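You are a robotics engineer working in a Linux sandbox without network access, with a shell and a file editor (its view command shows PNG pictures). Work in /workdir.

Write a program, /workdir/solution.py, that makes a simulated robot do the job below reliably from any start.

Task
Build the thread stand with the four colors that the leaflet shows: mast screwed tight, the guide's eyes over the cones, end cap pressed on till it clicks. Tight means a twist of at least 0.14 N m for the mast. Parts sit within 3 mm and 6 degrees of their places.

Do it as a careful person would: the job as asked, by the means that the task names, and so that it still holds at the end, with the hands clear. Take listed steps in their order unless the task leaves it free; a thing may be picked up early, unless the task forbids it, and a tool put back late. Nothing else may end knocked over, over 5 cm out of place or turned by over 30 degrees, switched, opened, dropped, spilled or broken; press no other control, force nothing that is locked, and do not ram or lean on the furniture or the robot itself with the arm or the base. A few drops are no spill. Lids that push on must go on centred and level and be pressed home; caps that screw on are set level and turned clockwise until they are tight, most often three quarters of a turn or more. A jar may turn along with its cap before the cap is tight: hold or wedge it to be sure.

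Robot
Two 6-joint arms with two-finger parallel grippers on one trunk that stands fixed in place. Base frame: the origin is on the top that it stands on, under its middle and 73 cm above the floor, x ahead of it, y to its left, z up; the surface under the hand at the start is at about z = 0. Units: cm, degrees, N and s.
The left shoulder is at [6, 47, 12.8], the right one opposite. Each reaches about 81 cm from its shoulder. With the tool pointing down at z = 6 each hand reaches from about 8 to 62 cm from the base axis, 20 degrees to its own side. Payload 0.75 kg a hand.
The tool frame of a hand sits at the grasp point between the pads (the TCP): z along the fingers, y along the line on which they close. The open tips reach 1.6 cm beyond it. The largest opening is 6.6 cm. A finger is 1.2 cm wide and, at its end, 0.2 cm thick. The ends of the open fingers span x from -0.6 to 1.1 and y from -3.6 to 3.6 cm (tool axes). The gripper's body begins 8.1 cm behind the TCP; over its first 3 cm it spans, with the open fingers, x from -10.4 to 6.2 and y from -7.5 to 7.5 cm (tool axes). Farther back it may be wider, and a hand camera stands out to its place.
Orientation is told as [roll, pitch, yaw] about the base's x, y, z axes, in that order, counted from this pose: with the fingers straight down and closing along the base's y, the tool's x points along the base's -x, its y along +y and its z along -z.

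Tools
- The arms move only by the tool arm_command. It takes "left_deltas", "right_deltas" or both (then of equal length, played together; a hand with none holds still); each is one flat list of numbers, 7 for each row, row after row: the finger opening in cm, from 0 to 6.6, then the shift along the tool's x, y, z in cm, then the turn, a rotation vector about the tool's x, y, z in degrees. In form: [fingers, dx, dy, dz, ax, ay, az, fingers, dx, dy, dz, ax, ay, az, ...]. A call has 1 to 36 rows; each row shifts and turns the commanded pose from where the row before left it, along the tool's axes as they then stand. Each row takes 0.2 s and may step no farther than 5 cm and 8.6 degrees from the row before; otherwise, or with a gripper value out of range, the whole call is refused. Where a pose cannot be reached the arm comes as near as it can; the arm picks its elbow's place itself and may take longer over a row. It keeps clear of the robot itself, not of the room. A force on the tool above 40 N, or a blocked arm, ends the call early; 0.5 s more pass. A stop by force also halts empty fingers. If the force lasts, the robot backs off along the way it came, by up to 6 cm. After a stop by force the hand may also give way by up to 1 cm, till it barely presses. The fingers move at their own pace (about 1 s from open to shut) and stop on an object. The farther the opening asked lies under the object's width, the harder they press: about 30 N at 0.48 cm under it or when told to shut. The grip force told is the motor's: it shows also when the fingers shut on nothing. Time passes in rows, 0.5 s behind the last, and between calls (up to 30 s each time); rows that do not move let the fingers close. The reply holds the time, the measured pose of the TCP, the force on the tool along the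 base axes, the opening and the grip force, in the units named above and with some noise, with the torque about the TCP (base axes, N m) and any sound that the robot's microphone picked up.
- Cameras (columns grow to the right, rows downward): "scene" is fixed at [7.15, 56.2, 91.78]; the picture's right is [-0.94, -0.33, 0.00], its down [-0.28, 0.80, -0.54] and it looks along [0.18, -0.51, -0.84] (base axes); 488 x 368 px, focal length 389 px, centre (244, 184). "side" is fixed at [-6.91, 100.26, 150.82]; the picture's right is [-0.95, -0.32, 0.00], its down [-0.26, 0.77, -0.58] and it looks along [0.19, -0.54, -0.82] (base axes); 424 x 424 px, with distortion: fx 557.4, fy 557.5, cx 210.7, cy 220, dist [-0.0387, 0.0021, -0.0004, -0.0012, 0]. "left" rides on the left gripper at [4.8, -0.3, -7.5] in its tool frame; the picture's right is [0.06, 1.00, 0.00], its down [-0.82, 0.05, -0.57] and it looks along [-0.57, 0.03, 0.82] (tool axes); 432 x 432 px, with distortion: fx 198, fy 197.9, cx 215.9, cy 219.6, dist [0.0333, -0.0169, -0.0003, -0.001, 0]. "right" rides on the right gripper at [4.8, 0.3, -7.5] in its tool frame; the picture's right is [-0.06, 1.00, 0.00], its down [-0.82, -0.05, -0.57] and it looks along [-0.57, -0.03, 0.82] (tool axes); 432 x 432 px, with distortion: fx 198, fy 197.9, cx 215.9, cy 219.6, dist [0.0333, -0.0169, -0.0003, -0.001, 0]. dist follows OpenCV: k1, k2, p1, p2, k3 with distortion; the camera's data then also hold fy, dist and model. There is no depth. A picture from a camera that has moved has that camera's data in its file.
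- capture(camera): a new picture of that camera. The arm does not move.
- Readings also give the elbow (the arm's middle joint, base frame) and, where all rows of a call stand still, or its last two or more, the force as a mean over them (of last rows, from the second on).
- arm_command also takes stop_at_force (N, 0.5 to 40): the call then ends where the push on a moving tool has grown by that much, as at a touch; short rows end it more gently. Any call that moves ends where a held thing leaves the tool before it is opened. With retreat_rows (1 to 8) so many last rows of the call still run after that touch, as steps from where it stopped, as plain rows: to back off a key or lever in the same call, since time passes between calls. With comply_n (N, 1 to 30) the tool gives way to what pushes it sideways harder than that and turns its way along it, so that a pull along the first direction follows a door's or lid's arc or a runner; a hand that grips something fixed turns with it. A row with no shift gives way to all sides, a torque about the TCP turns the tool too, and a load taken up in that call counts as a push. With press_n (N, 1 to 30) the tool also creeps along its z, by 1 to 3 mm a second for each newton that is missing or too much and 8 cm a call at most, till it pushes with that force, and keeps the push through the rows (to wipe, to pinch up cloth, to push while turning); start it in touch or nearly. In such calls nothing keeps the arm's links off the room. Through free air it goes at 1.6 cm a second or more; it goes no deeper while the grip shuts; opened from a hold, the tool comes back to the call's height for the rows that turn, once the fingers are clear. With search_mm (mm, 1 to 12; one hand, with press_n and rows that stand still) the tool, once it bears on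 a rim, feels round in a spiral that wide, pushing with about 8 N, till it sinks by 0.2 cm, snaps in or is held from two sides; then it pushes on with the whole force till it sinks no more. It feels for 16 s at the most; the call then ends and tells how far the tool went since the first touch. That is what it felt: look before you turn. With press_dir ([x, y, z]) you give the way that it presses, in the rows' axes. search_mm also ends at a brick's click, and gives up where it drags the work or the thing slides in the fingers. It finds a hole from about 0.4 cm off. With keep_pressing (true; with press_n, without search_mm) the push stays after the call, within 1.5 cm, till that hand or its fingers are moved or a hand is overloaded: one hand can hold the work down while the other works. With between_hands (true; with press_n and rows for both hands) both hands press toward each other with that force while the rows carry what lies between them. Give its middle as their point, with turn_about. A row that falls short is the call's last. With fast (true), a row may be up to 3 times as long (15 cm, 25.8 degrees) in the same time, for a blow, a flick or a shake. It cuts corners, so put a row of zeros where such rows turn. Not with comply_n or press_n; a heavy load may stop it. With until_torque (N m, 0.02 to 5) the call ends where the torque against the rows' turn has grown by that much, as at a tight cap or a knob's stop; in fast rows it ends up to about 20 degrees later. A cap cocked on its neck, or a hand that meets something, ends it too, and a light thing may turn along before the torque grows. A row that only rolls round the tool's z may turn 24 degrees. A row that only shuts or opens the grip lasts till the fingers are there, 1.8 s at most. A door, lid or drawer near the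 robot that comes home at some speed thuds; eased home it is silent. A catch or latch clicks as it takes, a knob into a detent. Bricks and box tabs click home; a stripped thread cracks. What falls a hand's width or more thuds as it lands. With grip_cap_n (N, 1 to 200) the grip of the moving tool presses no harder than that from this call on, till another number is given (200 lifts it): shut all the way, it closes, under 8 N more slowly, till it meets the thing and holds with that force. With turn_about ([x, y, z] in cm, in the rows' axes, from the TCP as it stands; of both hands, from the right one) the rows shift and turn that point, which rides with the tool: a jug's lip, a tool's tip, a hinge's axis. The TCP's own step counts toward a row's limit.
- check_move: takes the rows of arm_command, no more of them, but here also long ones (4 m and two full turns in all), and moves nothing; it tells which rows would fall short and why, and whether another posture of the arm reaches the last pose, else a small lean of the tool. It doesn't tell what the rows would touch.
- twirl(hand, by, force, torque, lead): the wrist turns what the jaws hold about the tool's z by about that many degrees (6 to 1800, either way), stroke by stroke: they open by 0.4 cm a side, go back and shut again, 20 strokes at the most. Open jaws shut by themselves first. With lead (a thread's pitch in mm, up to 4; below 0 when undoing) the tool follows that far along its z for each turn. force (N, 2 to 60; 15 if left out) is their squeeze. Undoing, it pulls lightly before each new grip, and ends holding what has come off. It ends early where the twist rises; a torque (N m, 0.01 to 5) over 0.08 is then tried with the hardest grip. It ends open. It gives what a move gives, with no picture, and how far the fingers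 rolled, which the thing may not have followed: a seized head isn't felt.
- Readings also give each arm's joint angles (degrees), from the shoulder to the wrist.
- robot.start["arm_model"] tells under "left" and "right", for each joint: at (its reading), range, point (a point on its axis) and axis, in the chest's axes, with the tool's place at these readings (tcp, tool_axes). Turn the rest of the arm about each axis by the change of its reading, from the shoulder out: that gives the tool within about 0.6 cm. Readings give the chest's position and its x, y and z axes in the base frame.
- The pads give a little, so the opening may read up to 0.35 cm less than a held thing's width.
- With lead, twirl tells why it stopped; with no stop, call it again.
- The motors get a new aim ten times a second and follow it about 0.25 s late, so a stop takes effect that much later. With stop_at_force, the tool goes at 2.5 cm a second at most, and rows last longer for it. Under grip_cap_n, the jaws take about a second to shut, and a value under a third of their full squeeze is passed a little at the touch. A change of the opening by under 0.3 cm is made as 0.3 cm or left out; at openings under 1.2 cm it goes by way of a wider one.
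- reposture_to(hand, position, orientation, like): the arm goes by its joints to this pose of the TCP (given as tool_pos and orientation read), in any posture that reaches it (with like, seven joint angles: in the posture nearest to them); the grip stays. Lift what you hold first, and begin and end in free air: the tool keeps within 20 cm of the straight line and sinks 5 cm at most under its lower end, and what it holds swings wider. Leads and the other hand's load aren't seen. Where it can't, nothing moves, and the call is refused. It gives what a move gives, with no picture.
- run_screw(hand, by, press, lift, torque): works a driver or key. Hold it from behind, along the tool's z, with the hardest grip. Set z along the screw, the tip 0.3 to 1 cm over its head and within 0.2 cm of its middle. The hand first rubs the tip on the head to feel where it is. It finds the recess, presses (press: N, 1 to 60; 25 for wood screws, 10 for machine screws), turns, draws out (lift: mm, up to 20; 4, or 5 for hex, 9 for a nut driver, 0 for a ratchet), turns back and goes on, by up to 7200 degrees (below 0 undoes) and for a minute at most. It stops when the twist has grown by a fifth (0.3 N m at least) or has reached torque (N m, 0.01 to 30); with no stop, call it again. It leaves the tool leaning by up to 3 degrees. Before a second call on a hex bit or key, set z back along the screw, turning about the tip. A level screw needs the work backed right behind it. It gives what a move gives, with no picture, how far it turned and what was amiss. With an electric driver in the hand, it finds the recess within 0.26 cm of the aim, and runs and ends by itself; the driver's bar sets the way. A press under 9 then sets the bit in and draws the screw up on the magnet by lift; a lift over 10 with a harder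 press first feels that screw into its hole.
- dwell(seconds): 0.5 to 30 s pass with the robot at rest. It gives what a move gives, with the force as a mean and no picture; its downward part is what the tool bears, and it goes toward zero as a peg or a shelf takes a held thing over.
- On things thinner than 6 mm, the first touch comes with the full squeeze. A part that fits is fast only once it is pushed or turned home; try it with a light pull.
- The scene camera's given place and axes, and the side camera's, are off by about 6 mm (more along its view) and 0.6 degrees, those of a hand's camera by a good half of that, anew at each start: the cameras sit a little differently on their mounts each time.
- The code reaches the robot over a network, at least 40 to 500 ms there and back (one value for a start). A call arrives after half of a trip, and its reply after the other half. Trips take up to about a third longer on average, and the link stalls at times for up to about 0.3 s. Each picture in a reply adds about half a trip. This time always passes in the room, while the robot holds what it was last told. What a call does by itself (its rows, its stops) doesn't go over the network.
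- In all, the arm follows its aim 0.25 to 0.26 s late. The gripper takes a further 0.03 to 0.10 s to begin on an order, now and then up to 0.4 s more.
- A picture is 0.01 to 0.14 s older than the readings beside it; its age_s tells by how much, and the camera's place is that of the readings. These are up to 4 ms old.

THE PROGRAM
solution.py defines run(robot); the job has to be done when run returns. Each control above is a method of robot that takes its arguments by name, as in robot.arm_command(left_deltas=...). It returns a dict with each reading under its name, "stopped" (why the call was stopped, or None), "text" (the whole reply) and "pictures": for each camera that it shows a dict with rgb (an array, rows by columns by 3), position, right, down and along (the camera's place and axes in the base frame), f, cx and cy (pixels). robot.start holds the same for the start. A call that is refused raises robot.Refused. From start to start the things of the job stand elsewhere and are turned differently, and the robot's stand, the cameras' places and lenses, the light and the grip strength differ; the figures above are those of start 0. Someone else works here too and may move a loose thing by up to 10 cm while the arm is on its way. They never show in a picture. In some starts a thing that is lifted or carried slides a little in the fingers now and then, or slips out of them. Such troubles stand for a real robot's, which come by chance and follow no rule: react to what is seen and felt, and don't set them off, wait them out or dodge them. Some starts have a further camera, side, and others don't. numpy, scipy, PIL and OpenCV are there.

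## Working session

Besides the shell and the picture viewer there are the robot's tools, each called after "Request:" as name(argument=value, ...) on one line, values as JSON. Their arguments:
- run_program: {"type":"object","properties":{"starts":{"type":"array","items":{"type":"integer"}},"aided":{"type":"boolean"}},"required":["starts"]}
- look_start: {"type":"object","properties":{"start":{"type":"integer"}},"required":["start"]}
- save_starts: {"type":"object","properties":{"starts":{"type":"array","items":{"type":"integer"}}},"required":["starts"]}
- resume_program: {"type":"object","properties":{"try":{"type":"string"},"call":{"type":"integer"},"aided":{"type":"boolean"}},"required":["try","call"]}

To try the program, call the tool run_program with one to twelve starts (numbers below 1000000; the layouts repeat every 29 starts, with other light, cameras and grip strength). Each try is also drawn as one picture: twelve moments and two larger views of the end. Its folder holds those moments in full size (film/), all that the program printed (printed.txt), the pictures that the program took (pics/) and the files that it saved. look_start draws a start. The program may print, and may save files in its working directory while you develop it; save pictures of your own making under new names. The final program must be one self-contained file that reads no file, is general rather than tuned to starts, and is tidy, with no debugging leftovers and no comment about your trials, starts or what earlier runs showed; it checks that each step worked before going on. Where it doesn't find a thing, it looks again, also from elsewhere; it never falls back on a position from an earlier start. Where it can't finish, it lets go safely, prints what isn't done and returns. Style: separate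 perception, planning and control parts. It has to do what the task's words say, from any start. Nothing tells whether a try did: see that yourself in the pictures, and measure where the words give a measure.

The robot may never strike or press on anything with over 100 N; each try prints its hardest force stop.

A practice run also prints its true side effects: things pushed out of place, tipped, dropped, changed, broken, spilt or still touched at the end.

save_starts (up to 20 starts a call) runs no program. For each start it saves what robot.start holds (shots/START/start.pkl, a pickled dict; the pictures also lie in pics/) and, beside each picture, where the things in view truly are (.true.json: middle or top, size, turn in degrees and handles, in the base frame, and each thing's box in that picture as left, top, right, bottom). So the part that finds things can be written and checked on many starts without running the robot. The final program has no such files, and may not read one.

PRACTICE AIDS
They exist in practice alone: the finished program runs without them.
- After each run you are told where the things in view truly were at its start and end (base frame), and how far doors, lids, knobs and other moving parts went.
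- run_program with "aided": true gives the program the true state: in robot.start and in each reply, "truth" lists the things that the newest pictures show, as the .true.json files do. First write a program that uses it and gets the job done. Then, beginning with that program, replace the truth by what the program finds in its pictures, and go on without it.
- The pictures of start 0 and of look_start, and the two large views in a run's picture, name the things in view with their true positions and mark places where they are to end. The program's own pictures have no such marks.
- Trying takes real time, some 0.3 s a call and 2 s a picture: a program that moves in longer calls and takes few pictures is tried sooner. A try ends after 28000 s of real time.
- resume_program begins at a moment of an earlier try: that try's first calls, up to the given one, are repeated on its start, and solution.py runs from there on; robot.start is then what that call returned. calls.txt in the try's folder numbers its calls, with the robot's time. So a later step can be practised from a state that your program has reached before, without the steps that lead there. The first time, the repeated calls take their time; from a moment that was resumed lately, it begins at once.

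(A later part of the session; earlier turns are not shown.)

```bash
cd /workdir && cat src/85_job.py src/90_run.py
```

```text
# ======================================================================================
# Control: the assembly
# ======================================================================================
TIGHT = 0.27  # N m as read at the wrist, with its friction; the mast needs 0.14
FIRMEST_PUSH = 33.0  # N
FEELING_STEP = 0.22
ALIGNED = 1.6  # degrees between the guide's bar and the row of cones


def has_slid(before, after):
    """Whether two poses of a held part differ by more than their measuring does."""
    change = before.inverse() @ after
    return abs(change.p[2]) > 0.4 or change.tilt > 5


class Assembler(Worker):
    """Fits the parts to the base."""

    def aim(self, arm, step):
        """Looks at the load and at what it goes onto: its pose on the seat, as this arm reckons places.
        A mast that is screwed on moves with the base."""
        room, hover, view = self.room, arm.pose, self.look(arm)
        base, support, with_base = room.one(BASE), room.one(step.support), False
        for turn, shift in enumerate(peeks(self.space(arm), view, support)):
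            if turn or shift.any():
                self.slide(arm, hover, hover.shifted(shift))
                view = self.look(arm)
            if support is not base:
                with_base |= room.refit(base, [view]) and support.screwed
            if room.refit(support, [view]):
                break
        else:
            if not with_base:
                raise Trouble(f"the {step.support.name} is not where it was")
        seat = Pose(support.pose(step.on_support), base.pose.R)
        seat, held = arm.pose @ view.tool.inverse() @ seat, arm.pose @ arm.load.pose
        return Pose(seat.p, swing(held.axis, seat.axis) @ held.R) if step.shape.spins else seat

    def feel(self, arm, foot, top, up, play):
        """Lowers the tool in small steps, keeping its point `foot` centred, past the pose `top` at which that
        meets a pin. Returns whether it went on, and how far off centre it was when it last went freely."""
        q = arm.solve(top)
        if q is None:
            raise Trouble("the pin is out of reach")
        down = arm.steer(q, foot) @ -up
        self.hands.follow({arm: np.array([arm.q, q - HOVER * down, q - 1.0 * down])}, 1.0)
        lag, pauses, offset, miss = 0.0, 5, np.zeros(3), arm.pose(foot) - top(foot)
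        while lag < (0.25 if miss @ up < 0.12 else 0.7) and miss @ up > -0.5 and arm.force @ up < 20:
            height, side = miss @ up, miss - up * (miss @ up)
            if lag < 0.1 or height > 0.12:
                offset = side
            pause = pauses > 0 and np.linalg.norm(side) > 0.65 * play and 0.02 < height < 0.4
            pauses, step = pauses - pause, 0.0 if pause else FEELING_STEP
            self.hands.nudge(arm, -side - up * step, foot)
            miss = arm.pose(foot) - top(foot)
            sunk = height - miss @ up
            lag = 0.0 if sunk > 0.6 * FEELING_STEP else max(0.0, lag + 0.73 * step - sunk)
        return miss @ up <= -0.5, offset

    def still_held(self, arm, pose):
        """Looks whether the load is at this pose in the fingers."""
        self.look(arm)
        return not (arm.load.doubted or has_slid(pose, arm.load.pose))

    def lower(self, arm, seat):
        """Takes a load that has gone onto its pin down to its seat; tells whether it got there.
        The mast is pushed on a little: beside its stud, it would sink farther."""
        before, is_mast = arm.load.pose, arm.load.shape is MAST
        if not self.still_held(arm, before):
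            return False
        side = seat.local(arm.pose(before.p))[:2]
        self.slide(arm, seat @ Pose((*side, -0.3)) @ before.inverse(), speed=0.9, free=False)
        for _ in range(2 * is_mast):
            self.slide(arm, arm.pose.shifted(-0.4 * seat.axis), speed=0.9, free=False)
        height = seat.local(arm.pose(before.p))[2]
        return (abs(height) < 0.45 if is_mast else height < 0.8) and self.still_held(arm, before)

    def start_thread(self, arm):
        """Turns the mast that has just been set on its stud, so that the thread holds it upright."""
        mast = arm.pose @ arm.load.pose
        tools = strokes(Space(self.room, arm, arm.opening), mast.shifted(-0.15 * mast.axis), arm.load.pose.inverse())[0]
        if len(tools) > 1:
            self.hands.follow({arm: np.array([arm.solve(tool) for tool in tools[:17]])}, 3.0, free=False, until_torque=0.1)

    def insert(self, arm, step, tool):
        """Puts the load on its seat, feeling round for the pin if it misses, unless it slides in the fingers."""
        handling, up, planned = step.handling, self.room.one(BASE).pose.axis, arm.load.pose
        high = tool.shifted(up * (handling.entry + 2 * HOVER))
        self.travel(arm, high if self.space(arm).posture(high) is not None else high.shifted(-up * HOVER))
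        search, self.hands.heard = Search(handling.play), ""
        for _ in range(20):
            seat, aimed = self.aim(arm, step), search.likeliest()
            if arm.load.doubted or has_slid(planned, arm.load.pose):
                return
            top = (seat @ arm.load.pose.inverse()).shifted(aimed + up * handling.entry)
            on, offset = self.feel(arm, arm.load.pose.p, top, up, handling.play)
            if on and self.lower(arm, seat):
                break
            search.missed(aimed + offset)
            self.slide(arm, arm.pose.shifted(up * (HOVER + (top.p - arm.pose.p) @ up)), speed=1.0)
        else:
            raise Trouble(f"the {step.shape.name} does not go onto its pin")
        if step.shape is MAST:
            self.start_thread(arm)
        base = self.room.one(BASE)
        view = self.release(arm, Pose(self.room.one(step.support).pose(step.on_support), seat.R))
        self.room.refit(base, [view])

    def seated(self, step):
        """Whether the step's part is on its seat; from then on it moves with the base."""
        base = self.room.one(BASE).pose
        for part in self.room.all(step.shape):
            if step.accepts(base, part.pose):
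                part.seat = base.inverse() @ part.pose
                return True
        return False

    def fit(self, step):
        """Brings a part to its seat, from wherever it lies or is held."""
        for _ in range(8):
            if self.seated(step):
                return
            if not any(arm.load for arm in self.arms):
                if step.shape is CAP:
                    self.inspect(self.room.one(CAP))
                planner = Planner(self.room, self.arms, step)
                part, *how = planner.grasp()
                self.pick(part, *how, planner.lift(part.pose))
            for arm in [arm for arm in self.arms if arm.load]:
                self.park(self.hands.other(arm))
                planner, hold = Planner(self.room, self.arms, step), held(arm.load, arm.width)
                tool, final = (planner.aside(arm, hold), False) if arm.load.doubted else planner.destination(arm, hold)
                if final:
                    self.insert(arm, step, tool)
                else:
                    self.put_down(arm, tool)
        raise Trouble(f"the {step.shape.name} does not sit right")

    def tighten(self, arm, path):
        """Turns on in small steps with the hardest grip; tells whether the mast got tight."""
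        twists = []
        for q in joint_steps(path, 2)[1:]:
            self.hands.send({arm: arm.rows([q]) + arm.still(2)})
            twists.append(-arm.torque @ arm.pose.axis)
            if twists[-1] >= TIGHT or sum(twist > 0.7 * TIGHT for twist in twists) >= 4:
                return True
            if len(twists) >= 8 and max(twists[-3:]) < 0.1:
                break
        return False

    def screw(self):
        """Turns the mast home stroke by stroke with a light grip, then tight with a hard one."""
        room, hands = self.room, self.hands
        mast, base = room.one(MAST), room.one(BASE)
        arm, hold = screwing_plan(room, self.arms, mast)
        self.park(hands.other(arm))
        arm.grip, space = hold.wide, Space(room, arm, hold.wide, ignore=mast)
        tools = stroke(space, mast.pose, hold.pose)
        self.travel(arm, space.backed(tools[len(tools) // 2]))
        view = self.look(arm)
        if not (room.refit(base, [view]) and room.refit(mast, [view])):
            raise Trouble("the mast is not where it was")
        axis = arm.pose @ view.tool.inverse() @ thread_axis(base.pose, mast.pose)
        tools = stroke(space, axis, hold.pose)
        path = np.array([arm.solve(tool) for tool in tools])
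        at, turned, snug, tight = len(tools) // 2, 0, False, False
        self.slide(arm, tools[at])
        while not tight and turned < 9 * 360:
            hands.follow({arm: np.vstack([arm.q, path[at::-1]])}, 4.2)
            self.settle(arm, tools[0], 0.12)
            hands.set_grip(arm, 0, grip_cap_n=200 if snug else 12)
            if abs(arm.opening - hold.width) > 0.7:
                raise Trouble("the fingers did not close on the mast as they should")
            own = path - path[0] + arm.q
            if snug:
                tight = snug = self.tighten(arm, own)
            else:
                snug = hands.follow({arm: own}, 4.2, free=False, until_torque=0.1)
            at = int(joint_distance(path, arm.q).argmin())
            turned += 10 * at
            hands.relax(arm)
            hands.set_grip(arm, hold.wide, grip_cap_n=200)
            arm.resume()
        self.back_off(arm)
        room.place(mast, base.pose @ Pose(BOSS + UP * MAST_SEATED))
        mast.screwed = tight
        view = self.look(arm)
        if not (room.refit(base, [view]) and room.refit(mast, [view]) and tight):
            raise Trouble("the mast does not get tight")

    def clicked(self):
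        return "snap" in self.hands.heard or "click" in self.hands.heard

    def press_cap(self):
        """Presses on the cap's dome with the shut finger tips, harder and harder, till it clicks."""
        room, hands = self.room, self.hands
        cap, up = room.one(CAP), room.one(BASE).pose.axis
        arm, hold = touching_plan(room, self.arms, cap, DOME_HOLDS)
        self.park(hands.other(arm))
        arm.grip, tool, before = hold.wide, cap.pose @ hold.pose, cap.middle
        self.travel(arm, self.space(arm).backed(tool))
        view = self.look(arm)
        if not room.refit(cap, [view]):
            raise Trouble("the end cap is not where it was")
        tool = arm.pose @ view.tool.inverse() @ tool.shifted(cap.middle - before + 0.2 * up)
        hands.set_grip(arm, 0)
        self.feel(arm, hold.pose.local(UP * CAP_HEIGHT), tool, up, 0.3)
        q = arm.q
        for force in range(6, 49, 3):
            if not self.clicked() and arm.force @ up < FIRMEST_PUSH:
                hands.send({arm: arm.rows([q + arm.bend(q, -force * up)]) + arm.still(2)})
        hands.relax(arm)
        self.back_off(arm)
        if not self.clicked():
            raise Trouble("the end cap does not click")

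    def align_guide(self):
        """Checks that the guide's eyes are over the cones. If not, the fingers shut where its bar should be."""
        room, hands = self.room, self.hands
        guide, base = room.one(GUIDE), room.one(BASE)
        arm, hold = touching_plan(room, self.arms, guide, BAR_HOLDS)
        self.park(hands.other(arm))
        arm.grip = hold.wide
        self.travel(arm, self.space(arm).backed(guide.pose @ hold.pose))
        for tolerance in (ALIGNED, ALIGNED, ALIGNED, 2 * ALIGNED):
            view = self.look(arm)
            room.refit(base, [view])
            if not room.refit(guide, [view]):
                raise Trouble("the thread guide is not where it was")
            if abs(guide.seat.yaw) < tolerance:
                return
            tool = arm.pose @ view.tool.inverse() @ guide.pose @ flat_pose(0, 0, 0, -guide.seat.yaw) @ hold.pose
            self.slide(arm, tool)
            self.settle(arm, tool, 0.1)
            hands.set_grip(arm, 0, grip_cap_n=8)
            hands.set_grip(arm, hold.wide, grip_cap_n=200)
            self.back_off(arm)
        raise Trouble("the guide's eyes are not over the cones")

    def do(self, step):
        self.fit(step)
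        if step.shape is MAST:
            self.screw()
        elif step.shape is CAP:
            if not self.clicked():
                self.press_cap()
            self.align_guide()

    def read_leaflet(self):
        """Surveys the table until all parts are found and the leaflet's colours are plain."""
        views = self.first_survey()
        for turn in range(1, 5):
            leaflets = self.room.all(LEAFLET)
            colours = read_colours(views, leaflets[0].pose, self.room.parts) if leaflets else None
            if colours and (turn > 2 or all(len(self.room.all(shape)) >= count for shape, count in INVENTORY.items())):
                return colours
            views = views + self.survey(turn)
        raise Trouble("the leaflet can't be read")

    def persist(self, step, troubles):
        """Does a step; after trouble it looks over the table and takes the step up from what it sees."""
        for attempt in range(6):
            try:
                if attempt:
                    self.recover()
                    self.survey(attempt - 1, step)
                return self.do(step)
            except troubles as trouble:
                print(f"{step.shape.name}: {trouble}")
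        raise Trouble(f"gave up on the {step.shape.name}")

    def clear_hands(self, step):
        """Sets down what is still held for a step, and parks both arms."""
        self.recover()
        for arm in [arm for arm in self.arms if arm.load]:
            self.put_down(arm, Planner(self.room, self.arms, step).aside(arm, held(arm.load, arm.width)))
        for arm in sorted(self.arms, key=lambda arm: abs(arm.pose.p[1])):
            self.park(arm)
def run(robot):
    assembler, troubles = Assembler(robot), (Trouble, robot.Refused)
    steps = None
    try:
        colours = assembler.read_leaflet()
        print("The leaflet shows:", ", ".join(colours))
        steps = assembly_steps(colours)
        while steps:
            assembler.persist(steps[0], troubles)
            steps.pop(0)
        print("The thread stand is built.")
    except troubles as trouble:
        left = "the whole stand" if steps is None else ", ".join(step.shape.name for step in steps)
        print(f"Stopped: {trouble}. Not done: {left}.")
    try:
        assembler.clear_hands(steps[0] if steps else None)
    except troubles as trouble:
        print(f"The hands are not parked: {trouble}.")
```

```bash
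cd /workdir && cat src/40_fit.py src/50_find.py
```

```text
# ======================================================================================
# Perception: fitting shapes to pictures
# ======================================================================================
QUARTER_TURN = np.array([[0.0, -1.0], [1.0, 0.0]])


def before_lens(local, nearest=0.7):
    """The part of a convex piece, in a camera's frame, that lies ahead of it."""
    ahead = local[:, 2] > nearest
    a, b = local[ahead][::len(local) // 200 + 1, None], local[~ahead][::len(local) // 200 + 1]
    cuts = a + (b - a) * (nearest - a[..., 2:]) / (b[:, 2:] - a[..., 2:])
    return np.vstack([local[ahead], cuts.reshape(-1, 3)])


def hulls_of(view, pieces):
    """Outlines of convex pieces in the undistorted picture: (corners, their points in space)."""
    found = []
    for points in pieces:
        local = before_lens(view.pose.local(points))
        if len(local) >= 3:
            xy = local[:, :2] / local[:, 2:] * view.focal[0]
            order = cv2.convexHull(xy.astype(np.float32), returnPoints=False)[:, 0]
            if len(order) >= 3:
                found.append((xy[order], view.pose(local[order])))
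    return found


def covered(xy, corners, margin):
    """Which points lie in a convex outline grown by a margin (pixels)."""
    hit = ((xy > corners.min(0) - margin - 1) & (xy < corners.max(0) + margin + 1)).all(1)
    if hit.any():
        out = unit(np.roll(corners, -1, 0) - corners) @ QUARTER_TURN
        hit[hit] = (xy[hit] @ out.T - np.sum(corners * out, 1)).max(1) < margin
    return hit


def finger_hulls(view):
    if "fingers" not in view.cache:
        view.cache["fingers"] = hulls_of(view, [view.tool(p) for p in finger_shape(round(view.opening, 1)).pieces])
    return view.cache["fingers"]


def blockers(view, others, target=None):
    """Outlines of the fingers, their load and those other parts that may stand in front of a point."""
    limit = np.inf if target is None else np.linalg.norm(target - view.pose.p)
    pieces = [part.pose(piece) for part in [*others, *view.carried] for piece in part.shape.solids
              if part.shape not in (BASE, PEG_BLOCK, LEAFLET)]
    return finger_hulls(view) + hulls_of(view, [p for p in pieces if np.linalg.norm(p.mean(0) - view.pose.p) < limit])


def look_alike_hulls(view, shape, others):
    """Outlines of the parts against which a shape doesn't stand out."""
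    return hulls_of(view, [part.pose(piece) for part in others for piece in part.shape.pieces
                           if part.shape is not LEAFLET and set(shape.materials) & set(part.shape.materials)])


def hidden(view, points, hulls, margin=3.0):
    """Which points lie outside the picture or behind one of these outlines."""
    local = view.pose.local(points)
    xy = local[:, :2] / np.maximum(local[:, 2:], 0.5) * view.focal[0]
    out = ~view.inside(view.project(points), 4)
    for corners, _ in hulls:
        out |= covered(xy, corners, margin)
    return out


def contour(view, pieces, in_front, masks=(), spacing=2.5, margin=3.0):
    """Points along the joint outline of convex pieces, with their outward normals in the picture.
    What lies behind the outlines `in_front`, or within those of the `masks`, is left out."""
    hulls = hulls_of(view, pieces)
    points, normals = [np.zeros((0, 3))], [np.zeros((0, 2))]
    for hull in hulls:
        corners, space = (np.vstack([loop, loop[:1]]) for loop in hull)
        beyond = (np.abs(corners) > view.size / 2) * np.sign(corners)
        in_sight = ~(beyond[1:] * beyond[:-1] > 0).any(1)
        length = np.r_[0, np.cumsum(np.minimum(np.linalg.norm(np.diff(corners, axis=0), axis=1), 400) * in_sight + 1e-6)]
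        count = int(np.clip(length[-1] / spacing, 16, 300))
        at = np.interp((np.arange(count) + 0.5) * length[-1] / count, length, np.arange(len(length)))
        edge = np.minimum(at.astype(int), len(corners) - 2)
        along = space[edge + 1] - space[edge]
        found = space[edge] + along * (at - edge)[:, None]
        normal = unit(view.project(found + 0.01 * unit(along)) - view.project(found)) @ QUARTER_TURN
        keep = ~hidden(view, found, in_front, margin) & (length[-1] > 20)
        local = view.pose.local(found)
        xy = local[:, :2] / local[:, 2:] * view.focal[0]
        for other, _ in hulls:
            keep &= ~covered(xy + normal, other, 0.0)
        for other, _ in masks:
            keep &= ~covered(xy, other, 1.0)
        points.append(found[keep])
        normals.append(normal[keep])
    return np.vstack(points), np.vstack(normals)


def find_edges(view, uv, normal, inside, reach, faint=False):
    """Along each normal, the colour step that leaves the region `inside`, or any step where there is no
    such region or its edge is faint: (offset, quality)."""
    offsets = np.arange(-reach - 3, reach + 3.01, 0.5)
    tangent = normal @ QUARTER_TURN
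    lines = uv[:, None, None] + normal[:, None, None] * offsets[:, None, None] + tangent[:, None, None] * np.array([[-1.0], [0.0], [1.0]])
    colour = ndimage.gaussian_filter1d(sample(view.tone(), lines).mean(2), 1.2, axis=1)
    step = np.linalg.norm(colour[:, 7:-3] - colour[:, 3:-7], axis=2)
    score = np.sqrt(step) * 0.5
    if inside is not None:
        member = sample(inside, lines).mean(2)
        leaving = member[:, :-10] + member[:, 1:-9] - member[:, 10:] - member[:, 9:-1]
        score *= np.maximum(leaving, 0.5 * np.reshape(faint, (-1, 1)))
    score *= (step >= np.roll(step, 1, 1)) & (step >= np.roll(step, -1, 1))
    score *= 1 / (1 + (offsets[5:-5] / (1.5 * reach)) ** 2)
    shift, strength = peak_offsets(score, offsets[5:-5], step)
    return shift, np.clip(strength / 0.25, 0, 1) ** 2 * view.inside(uv + normal * shift[:, None], 3)


def outlines(view, shape, pose, in_front, alike):
    """The edges that a shape should show: (points, normals, the region that they bound or None, which
    points may be too faint to see). Faint are shiny pieces and what stands before the outlines `alike`."""
    def faces_camera(rim, facing):
        return (pose.R @ facing) @ unit(view.pose.p - pose(rim.mean(0))) > 0.3

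    masks = hulls_of(view, [pose(piece) for piece in shape.plain])
    points, normals = contour(view, [pose(piece) for piece in shape.pieces], in_front, masks)
    found = [(points, normals, view.share(*shape.materials), hidden(view, points, alike, 1.0)),
             contour(view, [pose(piece) for piece in shape.shiny], in_front, spacing=1.5) + (None, True)]
    for rim, facing in shape.holes:
        if faces_camera(rim, facing):
            points, normals = contour(view, [pose(rim)], in_front)
            found.append((points, -normals, view.light(), False))
    for rim, facing in shape.rims:
        if faces_camera(rim, facing) and np.linalg.norm(view.pose.p - pose(rim.mean(0))) > 11:  # closer, it shows double
            over = [pose(piece) for piece in shape.pieces + shape.plain if (piece @ facing).min() > rim[0] @ facing - 0.01]
            found.append(contour(view, [pose(rim)], in_front + hulls_of(view, over), (), 1.0, 1.0) + (None, False))
    return [edges for edges in found if len(edges[0]) >= 6]


class Fit:
    """A fitted pose with the share of the outline that bears it out, how many points that is, a grade
    that also counts how closely they do, and its support: what speaks for it less what speaks against it."""

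    def __init__(self, pose, misfits=()):
        misfits = np.r_[misfits, np.inf]
        self.pose, self.share, self.count = pose, np.mean(misfits < 1.0), int(np.sum(misfits < 1.0))
        self.grade = np.mean(1 / (1 + (misfits / 0.7) ** 2))
        self.support = (self.grade - 0.35) * len(misfits)

    def holds(self, share=0.55, count=25):
        return self.share >= share and self.count >= count


def best_fit(fits):
    return max(fits, key=lambda fit: fit.grade)


def fit_pose(views, shape, prior, spread, others=(), reaches=(6, 3, 2), start=None, pivot=(0, 0, 0)):
    """Moves a shape until its outline lies on the edges in the pictures. `spread` is how far it may stray
    from the prior pose: turn (degrees) about its point `pivot`, and shift (cm), along the base's axes."""
    pose, weights = start or prior, np.array(spread, float) ** -2.0
    target = None if shape is BASE else pose(shape.pieces[0].mean(0))
    obstructions = [(blockers(view, others, target), look_alike_hulls(view, shape, others)) for view in views]
    for reach in reaches:
        slopes, misfits, qualities, faint = [], [], [], []
        for view, (in_front, alike) in zip(views, obstructions):
            for points, normal, inside, excused in outlines(view, shape, pose, in_front, alike):
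                uv = view.project(points)
                offset, quality = find_edges(view, uv, normal, inside, reach, excused)
                push = np.stack([np.sum((view.project(points + 0.01 * e) - uv) * normal, 1) for e in np.eye(3)], 1) / 0.01
                slopes.append(np.hstack([np.radians(cross(points - pose(pivot), push)), push]))
                misfits.append(offset)
                qualities.append(quality)
                faint.append(np.broadcast_to(excused, len(points)))
        if not slopes:
            return Fit(pose)
        slope, misfit, quality = np.vstack(slopes), np.concatenate(misfits), np.concatenate(qualities)
        strayed, step = np.r_[rotvec(pose.R @ prior.R.T), pose(pivot) - prior(pivot)], np.zeros(6)
        for scale in reach * np.array([1.0, 0.6, 0.4, 0.3, 0.25]):
            weight = quality / (1 + ((misfit - slope @ step) / scale) ** 2) ** 2 / max(scale, 1.0) ** 2
            step = np.linalg.solve(slope.T @ (slope * weight[:, None]) + np.diag(weights),
                                   slope.T @ (misfit * weight) - weights * strayed)
        pose = pose.turned(step[:3], pose(pivot)).shifted(step[3:])
    left = np.where(quality > 0.3, np.abs(misfit - slope @ step), np.inf)
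    return Fit(pose, left[(left < 1.0) | ~np.concatenate(faint)])
# ======================================================================================
# Perception: finding things
# ======================================================================================
def ground_height(board, points):
    """Height of the board or the table under each point."""
    return BOARD_TOP * (np.abs(board.local(points)[..., :2]) < BOARD_HALF + 0.3).all(-1)


def clear_pixels(view, others=()):
    """Which pixels show neither the fingers nor one of these parts."""
    mask = np.ones(view.size[::-1], np.uint8)
    for corners, _ in blockers(view, others):
        sides = np.linspace(corners, np.roll(corners, -1, 0), 8, axis=1).reshape(-1, 2) / view.focal[0]
        outline = view.project(view.pose(np.c_[sides, np.ones(len(sides))]))
        cv2.fillPoly(mask, [np.round(outline).astype(np.int32)], 0)
    return grow(mask, -4)


class MaterialMap:
    """For a grid of places at any height: how well the pictures agree that a material is there."""
    STEP = 0.7

    def __init__(self, views, low, high, others=()):
        self.views, self.clear = views, [clear_pixels(view, others) for view in views]
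        self.grid = np.stack(np.meshgrid(*(np.arange(a, b, self.STEP) for a, b in zip(low, high)), indexing="ij"), -1)
        self.pixels, self.maps = {}, {}

    def _sights(self, z):
        if z not in self.pixels:
            points = np.dstack([self.grid, np.full(self.grid.shape[:2], z)]).reshape(-1, 3)
            self.pixels[z] = []
            for view, clear in zip(self.views, self.clear):
                uv = view.project(points)
                u, v = np.clip(np.round(uv), 0, view.size - 1).astype(np.int16).T
                far = np.linalg.norm(points - view.pose.p, axis=-1)
                weight = view.inside(uv) * clear[v, u] * np.clip(1.6 - far / 45, 0, 1)
                seen = weight > 0
                self.pixels[z].append((seen, v[seen], u[seen], weight[seen].astype(np.float32)))
        return self.pixels[z]

    def level(self, materials, z):
        key = (materials, round(z / self.STEP) * self.STEP)
        if key not in self.maps:
            votes, voters = np.zeros((2, self.grid[..., 0].size), np.float32)
            for view, (seen, v, u, weight) in zip(self.views, self._sights(key[1])):
                votes[seen] += view.share(*materials)[v, u] * weight
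                voters[seen] += weight
            self.maps[key] = (votes / (voters + 0.15)).reshape(self.grid.shape[:2])
        return self.maps[key]

    def match(self, materials, points):
        """For each place of the grid, the mean agreement at these points when shifted there."""
        total = np.zeros(self.grid.shape[:2], np.float32)
        for x, y, z in points:
            shift = np.array([[1, 0, -y / self.STEP], [0, 1, -x / self.STEP]])
            total += cv2.warpAffine(self.level(materials, z), shift, total.shape[::-1], flags=cv2.INTER_NEAREST)
        return total / len(points)


def rest_poses(shape):
    """The ways in which a shape can lie on level ground, with its middle over the origin."""
    for tilt in shape.rests:
        for yaw in [0] if shape.spins and tilt % 180 == 0 else range(0, 360, 20 if shape.spins else 6):
            turn = rot(UP * yaw) @ rot([0, tilt, 0])
            yield Pose(-np.r_[(turn @ shape.middle)[:2], (shape.corners @ turn[2]).min()], turn)


def guesses(chart, shape, floor):
    """The places of a shape, the likeliest first, each with its likeliest pose for each way to rest."""
    skin = shape.skin[::len(shape.skin) // 70 + 1]
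    poses, scores = list(rest_poses(shape)), []
    for pose in poses:
        points = pose(skin)
        around = np.vstack([points + 1.6 * way for way in np.vstack([ring(1.0, 0.0, count=6), UP])])
        around = around[shape.distances(pose.local(around), coloured=True) > 1.1]
        around = around[::len(around) // 40 + 1]
        score = np.zeros(floor.shape)
        for z in np.unique(floor[np.isfinite(floor)]):
            agreement = chart.match(shape.materials, points + UP * z) - 0.6 * chart.match(shape.materials, around + UP * z)
            score[floor == z] = agreement[floor == z]
        scores.append(score)
    scores = np.array(scores)
    kinds = np.array([(round(pose.tilt), heading(pose.R[:, 1])) for pose in poses])
    while scores.max() > 0.1:
        place = np.unravel_index(scores.argmax(), scores.shape)[1:]
        near = np.linalg.norm(chart.grid - chart.grid[place], axis=-1) < 3.5
        local, options = scores[:, near], []
        while local.max() > 0.55 * scores.max():
            k, i = np.unravel_index(local.argmax(), local.shape)
            options.append(poses[k].shifted(np.r_[chart.grid[near][i], floor[near][i]]))
            local[(kinds[:, 0] == kinds[k, 0]) & (np.abs(wrap(kinds[:, 1] - kinds[k, 1])) < 70)] = -1
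        scores[:, near] = -1
        yield options


def lies_level(shape, pose, board):
    """Whether a thing rests wholly on the board or wholly on the table, in one of its usual ways."""
    corners = pose(shape.corners)
    foot = corners[corners[:, 2] < corners[:, 2].min() + 0.7]
    ground = ground_height(board, np.vstack([foot + way for way in ring(0.4, 0.0, count=4)]))
    return (np.ptp(ground) == 0 and abs(corners[:, 2].min() - ground[0]) < 0.2
            and min(abs(pose.tilt - rest) for rest in shape.rests) < 3)


def rest_spread(shape, pose, board):
    """How far a resting thing may be from a guessed pose. On level ground it can't tilt or sink."""
    if not lies_level(shape, pose, board):
        tilt = 3 if shape is BASE else 12
        return tilt, tilt, 10, 1.0, 1.0, 0.5
    if 45 < pose.tilt < 135:
        return 0.3, 0.3, 15, 1.0, 1.0, 0.05
    return 0.05, 0.05, 0.05 if shape.spins else 5, 1.0, 1.0, 0.03


def fit_resting(views, shape, guessed, room):
    """The best fit of a loose thing from some guessed poses. On the board's rim it may be tipped outward."""
    fits = []
    for pose in guessed:
        at = room.board.local(pose(shape.middle))[:2]
        outward = room.board.R[:, :2] @ (np.sign(at) * (np.abs(at) > BOARD_HALF - 2.5))
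        tipped = shape.spins and outward.any() and not lies_level(shape, pose, room.board)
        for angle in (0, 15, 30) if tipped else (0,):
            start = pose.turned(cross(UP, unit(outward)) * angle, pose(shape.middle))
            fits.append(fit_pose(views, shape, start, rest_spread(shape, start, room.board), room.parts, (8, 5, 3, 2)))
            fits[-1].grade += 0.02 * (pose.tilt < 45)
    return best_fit(fits)


def nearest_views(views, point, count):
    """The views that show a point best."""
    point = np.asarray(point, float)
    seeing = [view for view in views if not hidden(view, point[None], finger_hulls(view), 0.0)[0]]
    return sorted(seeing, key=lambda view: np.linalg.norm(view.pose.p - point))[:count]


def free_floor(chart, room, shape):
    """For each place of a map, the height at which a thing could lie there; infinite where none can."""
    places = np.dstack([chart.grid, np.zeros(chart.grid.shape[:2])]).reshape(-1, 3)
    floor = ground_height(room.board, places)
    places[:, 2] = floor + 1.0
    if shape is LEAFLET:
        floor[room.board.local(places)[:, 0] < BOARD_HALF[0]] = np.inf
    for foot in room.feet:
        floor[np.linalg.norm((places - foot)[:, :2], axis=1) < 13] = np.inf
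    for part in room.parts:
        floor[part.shape.distances(part.pose.local(places)) < (2.0 if part.shape is LEAFLET else 0.7)] = np.inf
    return floor.reshape(chart.grid.shape[:2])


def find_parts(chart, room, shape, count):
    """Fits of up to `count` things of a shape that the room doesn't hold yet, the best first."""
    def is_new(pose):
        return all(flat_distance(pose(shape.middle), fit.pose(shape.middle)) > 3.5 for fit in fits)

    fits = []
    places = (options for options in guesses(chart, shape, free_floor(chart, room, shape)) if is_new(options[0]))
    for options in itertools.islice(places, count + 8):
        fit = fit_resting(nearest_views(chart.views, options[0](shape.skin.mean(0)), 7), shape, options, room)
        if fit.holds(0.62) and is_new(fit.pose):
            fits.append(fit)
        if sum(fit.share > 0.8 for fit in fits) >= count:
            break
    return sorted(fits, key=lambda fit: -fit.grade)[:count]


def read_colours(views, leaflet, others):
    """The cone colour that the leaflet shows for each pin, or None if the views leave a doubt."""
    patch = np.array(list(itertools.product((-0.15, 0.15), (-0.4, 0.0, 0.4))))
    known = np.log(np.array([MATERIALS[colour][0] for colour in THREAD_COLOURS]) + 10.0)
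    costs = []
    for cones, papers in zip(LEAFLET_CONES, LEAFLET_PAPER):
        seen = []
        for cone, paper, view in ((c, p, view) for c, p in zip(cones, papers) for view in views):
            points = leaflet(on_leaflet(np.array([cone, paper])[:, None] + patch))
            uv = view.project(points)
            size = np.linalg.norm(uv[0, 3] - uv[0, 0]) / 0.3
            if size > 2.5 and not hidden(view, points.reshape(-1, 3), blockers(view, others), 6.0).any():
                ink, white = sample(view.colour, uv).mean(1)
                seen.append((size, np.log(ink / white * PAPER_WHITE + 10)))
        if len(seen) < 2:
            return None
        off = np.median([colour for _, colour in sorted(seen, key=lambda s: -s[0])[:5]], axis=0) - known
        light = off.mean(1, keepdims=True)
        costs.append(np.sum(((off - light) / 0.08) ** 2, 1) + (light[:, 0] / 0.3) ** 2)
    orders = sorted((sum(cost[k] for cost, k in zip(costs, order)), order)
                    for order in itertools.permutations(range(len(THREAD_COLOURS)), len(PINS)))
    return [THREAD_COLOURS[k] for k in orders[0][1]] if orders[1][0] > orders[0][0] + 10 else None
```

```bash
cd /workdir && cat src/20_models.py src/70_control.py
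```

```text
# ======================================================================================
# What the parts and the hands look like (cm, each in its own frame, z up from its foot)
# ======================================================================================
def ring(radius, z, x=0.0, y=0.0, count=40):
    angles = np.arange(count) * 2 * np.pi / count
    return np.stack([x + radius * np.cos(angles), y + radius * np.sin(angles), np.full(count, z)], 1)


def lathe(*profile, x=0.0, y=0.0):
    """Points of a convex body of revolution, from (radius, z) pairs."""
    return np.vstack([ring(radius, z, x, y) for radius, z in profile])


def block(xs, ys, zs):
    return np.array(list(itertools.product(xs, ys, zs)), float)


def surface(pieces):
    """Points spread over convex pieces, under a centimetre apart."""
    points = []
    for piece in pieces:
        for triangle in piece[ConvexHull(piece).simplices]:
            n = int(np.ptp(triangle, axis=0).max() / 0.5) + 1
            a, b = np.triu_indices(n + 1)
            points.append(np.stack([a, b - a, n - b], 1) @ triangle / n)
    points = np.vstack(points)
    return points[np.unique(np.round(points / 0.8), axis=0, return_index=True)[1]]


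class Shape:
    """Convex pieces whose outline shows in some materials, and holes (rim, the way it faces).
    `plain` pieces have no colour of their own, at most telling `rims`; `shiny` ones show part of their
    outline; `bulk` only takes up room. `rests` are the tilts at which the thing can lie on level ground."""

    def __init__(self, name, pieces, materials=(), holes=(), plain=(), rims=(), shiny=(), bulk=(), rests=(0,), spins=False):
        self.name, self.pieces, self.materials, self.plain = name, list(pieces), tuple(materials), [*plain, *shiny]
        self.holes, self.rims, self.shiny, self.rests, self.spins = list(holes), list(rims), list(shiny), rests, spins
        self.solids = self.pieces + self.plain + list(bulk)
        self.corners = np.vstack(self.solids)
        self.middle = (self.corners.min(0) + self.corners.max(0)) / 2

    def faces(self):
        return [np.unique(ConvexHull(piece).equations.round(3), axis=0) for piece in self.solids]

    def cloud(self):
        return surface(self.solids)

    def skin(self):
        """Points on the coloured surface."""
        return surface(self.pieces)

    def distances(self, points, coloured=False):
        """For each point, a lower bound of its distance; negative inside."""
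        faces = self.faces[:len(self.pieces)] if coloured else self.faces
        return np.min([(face[:, :3] @ points.T + face[:, 3:]).max(0) for face in faces], axis=0)

    def distance(self, points):
        """The least of these distances, up to 6 cm."""
        near = ((points > self.corners.min(0) - 6) & (points < self.corners.max(0) + 6)).all(1)
        return self.distances(points[near]).min(initial=6.0)


FINGER_SECTIONS = [(1.6, -0.65, 0.65, 0.25), (-1.5, -0.95, 1.2, 1.3), (-4.5, -1.5, 1.9, 2.8), (-8.1, -2.0, 2.4, 4.2)]
FULL_OPENING = 6.6


@functools.lru_cache(maxsize=None)
def finger_shape(opening):
    """The two fingers and their carriages in the tool's frame."""
    blade = np.vstack([block((x0, x1), (0.0, thick), (z,)) for z, x0, x1, thick in FINGER_SECTIONS])
    carriage = block((-1.0, 2.95), (1.3, 3.1), (-8.1, -5.0))
    return Shape("fingers", [(piece + [0, opening / 2, 0]) * [1, side, 1] for piece in (blade, carriage) for side in (-1, 1)])


HAND_BODY = Shape("hand", [block((-3.5, 3.5), (-7.5, 7.5), (-12.5, -8.1)),
                           block((-10.5, 0.0), (-2.8, 2.8), (-14.0, -8.1)),
                           block((0.0, 6.3), (-2.5, 2.5), (-11.0, -7.0)),
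                           block((-3.8, 3.8), (-3.8, 3.8), (-23.0, -12.0))])
TRUNK = Shape("trunk", [lathe((6.0, 0.0), (6.0, 4.0)), lathe((4.0, 4.0), (3.0, 13.0), (1.0, 40.0))])

PLATE_TOP = 1.5
PINS = np.array([(u, -2.55, PLATE_TOP) for u in (-11.25, -3.75, 3.75, 11.25)])
PIN_LENGTH = 6.3
BOSS = np.array([0.0, 3.75, 2.5])
STUD_LENGTH = 1.7
PLAIN_PATCHES = BOSS + [(-4.0, -1.05, 0), (4.0, -1.05, 0), (0, -3.15, 0), (0, 4.55, 0)]
PLATE_CORNERS = [(13.65, -4.55), (13.65, -0.05), (2.73, 4.52)]
PLATE = np.vstack([lathe((1.35, 0.5), (1.35, PLATE_TOP), x=side * x, y=y) for x, y in PLATE_CORNERS for side in (-1, 1)])
BASE = Shape("base", [PLATE, lathe((1.3, PLATE_TOP), (1.3, BOSS[2]), y=BOSS[1])], ("slate", "black"),
             plain=[lathe((0.4, BOSS[2]), (0.4, BOSS[2] + STUD_LENGTH), y=BOSS[1])],
             shiny=[lathe((0.29, 0.0), (0.29, PIN_LENGTH - 0.25), (0.2, PIN_LENGTH)) + pin for pin in PINS],
             bulk=[block((-12, 12), (-4, 0), (0, 0.5))])

HOLDER_FLANGE = 0.4
HOLDER = Shape("cone holder", [lathe((2.64, 0.0), (2.64, HOLDER_FLANGE)),
                               lathe((2.05, HOLDER_FLANGE), (1.63, 3.55), (1.37, 4.1))],
               ("yellow",), [(ring(0.32, 4.1), UP), (ring(0.32, 0.0), -UP)], rests=(0, 108, 180), spins=True)

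THREAD_COLOURS = ("blue", "white", "black", "beige", "red")
CONES = {colour: Shape(colour + " cone", [lathe((2.8, 1.03), (1.86, 9.8))], (colour,), [(ring(0.69, 11.0), UP)],
                       plain=[lathe((2.3, 0.0), (2.2, 1.03)), lathe((1.31, 9.8), (1.19, 11.0))],
                       rests=(0, 96), spins=True) for colour in THREAD_COLOURS}

SOCKET_HEIGHT, COLLAR = 1.9, (18.25, 19.95)
MAST_LENGTH = 22.5
MAST_STARTED, MAST_SEATED = 0.84, 0.3  # its foot over the boss, at the thread's start and end
MAST = Shape("mast", [lathe((1.25, COLLAR[0]), (1.25, COLLAR[1]))], ("black", "slate"),
             plain=[lathe((0.9, 0.0), (0.9, SOCKET_HEIGHT)), lathe((0.45, SOCKET_HEIGHT), (0.45, COLLAR[0])),
                    lathe((0.4, COLLAR[1]), (0.4, MAST_LENGTH))],
             rims=[(ring(0.9, SOCKET_HEIGHT), UP), (ring(1.27, COLLAR[1] - 0.02), UP)], spins=True)
PEG_BLOCK_TOP = 1.6
PEG_BLOCK = Shape("peg block", [block((-3.0, 3.0), (-3.0, 3.0), (PEG_BLOCK_TOP - 0.01, PEG_BLOCK_TOP))], ("beige",),
                  bulk=[block((-3.0, 3.0), (-3.0, 3.0), (0.0, PEG_BLOCK_TOP))])

HUB_HEIGHT = 1.4
GUIDE = Shape("thread guide",
              [block((-1.3, 1.3), (-1.3, 1.3), (0.0, HUB_HEIGHT)), block((-0.6, 0.6), (-4.9, 0.0), (0.1, 1.3)),
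               np.vstack([block((-11.95, 11.95), (-5.4, -4.4), (0.1, 1.3)), block((-11.95, 11.95), (-5.3, -4.5), (0.0, 1.4))])],
              ("white", "slate"), [(ring(0.46, HUB_HEIGHT), UP)],
              plain=[lathe((0.7, 1.1), (0.7, 1.3), x=x, y=y - BOSS[1]) for x, y, _ in PINS])

CAP_HEIGHT = 2.0
CAP = Shape("end cap", [lathe((1.1, 0.0), (1.1, 1.65), (0.75, 1.86), (0.2, CAP_HEIGHT))], ("black", "slate"),
            rests=(0, 90, 180), spins=True)


def on_leaflet(spots, lift=0.0):
    """Points of the leaning sheet, from (right, up) places on it."""
    right, up = np.moveaxis(np.asarray(spots, float), -1, 0)
    return np.stack([0.5 * up - lift, -right, 0.866 * up], -1)


# The leaflet is known by its two dark drawings of the base. Each cone is drawn in its step and
# in the finished stand, in the order of PINS; bare paper lies beside each drawing.
LEAFLET_PLATES = [[(1.33, 1.85), (1.33, 5.6), (8.3, 8.53), (11.78, 8.53), (18.7, 5.6), (18.7, 1.85)],
                  [(-19.63, 22.0), (-18.9, 23.1), (-13.85, 23.15), (-10.66, 21.83), (-10.66, 21.1), (-11.3, 20.46)]]
LEAFLET = Shape("leaflet", [np.vstack([on_leaflet(plate), on_leaflet(plate, 0.02)]) for plate in LEAFLET_PLATES],
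                ("black", "slate"),
                bulk=[np.vstack([block((0.0, 19.8), (-21, 21), (0.0,)), on_leaflet([(-21, 30.6), (21, 30.6)])])])
LEAFLET_CONES = [[(1.99, 24.05), (-12.87, 4.7)], [(3.97, 23.76), (-11.05, 4.4)],
                 [(16.12, 24.05), (-9.24, 4.07)], [(18.2, 23.65), (-7.48, 3.8)]]
LEAFLET_PAPER = [[(6.5, 24.0), (-15.0, 5.0)], [(6.5, 24.0), (-11.5, 7.2)],
                 [(13.0, 25.8), (-7.5, 7.0)], [(13.0, 25.8), (-5.0, 4.5)]]


class Part:
    """A thing in the room: its shape, where it is believed to be and, once fitted, its seat on the base."""

    def __init__(self, shape, pose):
        self.shape, self.pose, self.seat = shape, pose, None
        self.doubted = self.screwed = False

    @property
    def middle(self):
        return self.pose(self.shape.middle)
# ======================================================================================
# Control: moving soft arms accurately
# ======================================================================================
class Arm:
    """One arm. Its joints trail their commands by a sag and by a play that follows the last move."""
    SAG = np.array([0.0, -0.88, -0.45, 0.0, 0.0, 0.0])
    PLAY = np.array([0.16, 0.75, 0.38, 0.17, 0.17, 0.16])
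    FINE = np.array([0.0, 0.3, 0.3, 1.0, 1.0, 0.0])  # how fit each joint is for small steps
    STIFFNESS = np.array([43.0, 265.0, 227.0, 10.4, 37.0, 10.4])  # N m a radian

    def __init__(self, hand, calibration):
        self.hand, self.calibration, self.chain = hand, calibration, calibration.chains[hand]
        self.way, self.aim = np.zeros(6), None
        self.grip, self.load, self.width = FULL_OPENING, None, None

    def note(self, reply):
        turn = Rotation.from_euler("xyz", reply[self.hand + "_orientation"], degrees=True).as_matrix()
        self.read = Pose(reply[self.hand + "_tool_pos"], turn @ TOOL_DOWN)
        self.opening = reply[self.hand + "_opening"]
        self.force = np.array(reply[self.hand + "_contact_force"])
        self.torque = np.array(reply[self.hand + "_torque"])
        joints, finer = np.array(reply[self.hand + "_joint angles"])[Chain.JOINTS], self.chain.inverse(self.read)
        self.read_q = finer if finer is not None and np.abs(finer - joints).max() < 2 else joints

    def resume(self):
        """Takes the command to be where a free arm's would be."""
        self.aim = self.read_q + self.SAG + self.way * self.PLAY

    @property
    def q(self):
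        return self.read_q + self.calibration.offsets(self.hand, self.read_q)

    @property
    def pose(self):
        return self.place(self.q)[0]

    def place(self, q):
        """The true tool pose and a point on each joint's axis, for true joint angles."""
        tool, _, joints = self.chain.forward(q)
        return tool.shifted(self.calibration.shift(self.hand)), joints

    def solve(self, pose):
        return self.chain.inverse(pose.shifted(-self.calibration.shift(self.hand)))

    def line(self, start, goal):
        """Postures along a straight line between two tool poses."""
        count = int(max(np.linalg.norm(goal.p - start.p), np.linalg.norm(rotvec(start.R.T @ goal.R)) / 4) / 1.5) + 2
        path = [self.solve(start.toward(goal, share)) for share in np.linspace(0, 1, count)]
        if any(q is None for q in path):
            raise Trouble("a place is out of reach")

    def steer(self, q, point):
        """The joints' steps for each cm that a point of the tool is to go along x, y and z."""
        tool, axes, joints = self.chain.forward(q)
        return self.FINE[:, None] * np.linalg.pinv(Chain.jacobian(axes, joints, tool(point))[3:] * self.FINE)

    def bend(self, q, force):
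        """How far the joints' command must lie beyond a posture for the tool to push with a force."""
        tool, axes, joints = self.chain.forward(q)
        return np.degrees(cross(axes, tool.p - joints) @ force / 100 / self.STIFFNESS)

    def cloud(self):
        tool, joints = self.place(self.q)
        links = np.vstack([np.linspace(joints[1], joints[2], 12), np.linspace(joints[2], joints[4], 12)])
        hand = np.vstack([HAND_BODY.cloud[::5], finger_shape(round(self.opening, 1)).cloud[::3]])
        return np.vstack([tool(hand)] + [links + 4 * side for side in np.vstack([np.eye(3), -np.eye(3)])])

    def paced(self, path, speed):
        """The path cut into rows of at most `speed` cm, with a gentle start and end."""
        poses = [self.chain.forward(q)[0] for q in path]
        length = np.r_[0, np.cumsum([max(np.linalg.norm(b.p - a.p), 0.55 * np.linalg.norm(rotvec(a.R.T @ b.R)), 1e-6)
                                     for a, b in zip(poses, poses[1:])])]
        steps = next(s for s in (np.minimum(np.minimum(np.arange(1, n + 1), np.arange(n, 0, -1) - 0.4) / 2.5, 1)
                                 for n in itertools.count(1)) if speed * s.sum() >= length[-1])
        at = np.cumsum(steps) / steps.sum() * length[-1]
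        return np.stack([np.interp(at, length, path[:, j]) for j in range(6)], 1)

    def rows(self, postures):
        """The rows that take the arm through these true postures."""
        rows, last, pose = [], self.q, self.chain.forward(self.aim)[0]
        for q in postures:
            moves = np.abs(q - last) > 0.15 * self.PLAY
            self.way, last = np.where(moves, np.sign(q - last), self.way), np.where(moves, q, last)
            offsets = self.calibration.offsets(self.hand, q - self.calibration.offsets(self.hand, q))
            self.aim = q - offsets + self.SAG + self.way * self.PLAY
            goal = self.chain.forward(self.aim)[0]
            count = int(max(np.linalg.norm(goal.p - pose.p) / 4.9, np.linalg.norm(rotvec(pose.R.T @ goal.R)) / 8.5)) + 1
            for k in range(count):
                step = pose.toward(goal, k / count).inverse() @ pose.toward(goal, (k + 1) / count)
                rows.append([self.grip, *step.p, *rotvec(step.R)])
            pose = goal
        return rows

    def still(self, count=1):
        return [[self.grip, 0, 0, 0, 0, 0, 0]] * count


class Hands:
    """Both arms and their cameras."""

    def __init__(self, robot):
        self.robot = robot
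        self.calibration = Calibration({hand: Chain(robot.start, hand) for hand in ("left", "right")})
        self.arms = self.left, self.right = [Arm(hand, self.calibration) for hand in ("left", "right")]
        self.gains = {hand: np.ones(3) for hand in ("left", "right")}
        self.heard = ""
        self.note(robot.start)
        for arm in self.arms:
            arm.resume()

    def other(self, arm):
        return self.right if arm is self.left else self.left

    def note(self, reply):
        self.heard += str(reply.get("heard") or "")
        for arm in self.arms:
            arm.note(reply)
        return reply

    def send(self, rows, **options):
        """Plays rows for one or both arms; tells whether they ended at the torque asked for."""
        count = max(len(own) for own in rows.values())
        rows = {arm: own + arm.still(count - len(own)) for arm, own in rows.items()}
        for first in range(0, count, 36):
            deltas = {arm.hand + "_deltas": [float(v) for row in own[first:first + 36] for v in row]
                      for arm, own in rows.items()}
            stopped = self.note(self.robot.arm_command(**deltas, **options))["stopped"]
            if stopped:
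                for arm in rows:
                    arm.way, arm.aim = np.zeros(6), arm.read_q.copy()
                if "until_torque" in options and "torque" in stopped:
                    return True
                raise Trouble(stopped)
        return False

    def follow(self, paths, speed=3.5, free=True, **options):
        """Moves arms along paths of true postures. `free` tells that nothing is in the way."""
        stopped = self.send({arm: arm.rows(arm.paced(path, speed)) for arm, path in paths.items()}, **options)
        if free and not stopped:
            for arm in paths:
                arm.resume()
        return stopped

    def set_grip(self, arm, opening, **options):
        arm.grip = float(np.clip(opening, 0, FULL_OPENING))
        self.send({arm: arm.still(2)}, **options)

    def relax(self, arm):
        """Takes out of the command whatever pushes on the work, so that nothing springs on release."""
        arm.way = np.zeros(6)
        self.send({arm: arm.rows([arm.q]) + arm.still()})

    def nudge(self, arm, shift, point):
        """A small step of a point of the tool. It goes most of the way sideways, so as not to overshoot."""
        q, arm.way = arm.q, arm.way * (arm.FINE > 0)
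        self.follow({arm: np.array([q, q + arm.steer(q, point) @ (shift * [0.8, 0.8, 1.0])])})

    def picture(self, arm):
        picture = self.robot.capture(camera=arm.hand)["pictures"][arm.hand]
        view = View(picture, arm.hand, arm.read_q, arm.read, arm.opening)
        self.gains[arm.hand] = view.balance(self.gains[arm.hand])
        return view

    def look(self, arm):
        view = self.picture(arm)
        self.calibration.add(view)
        return view
```

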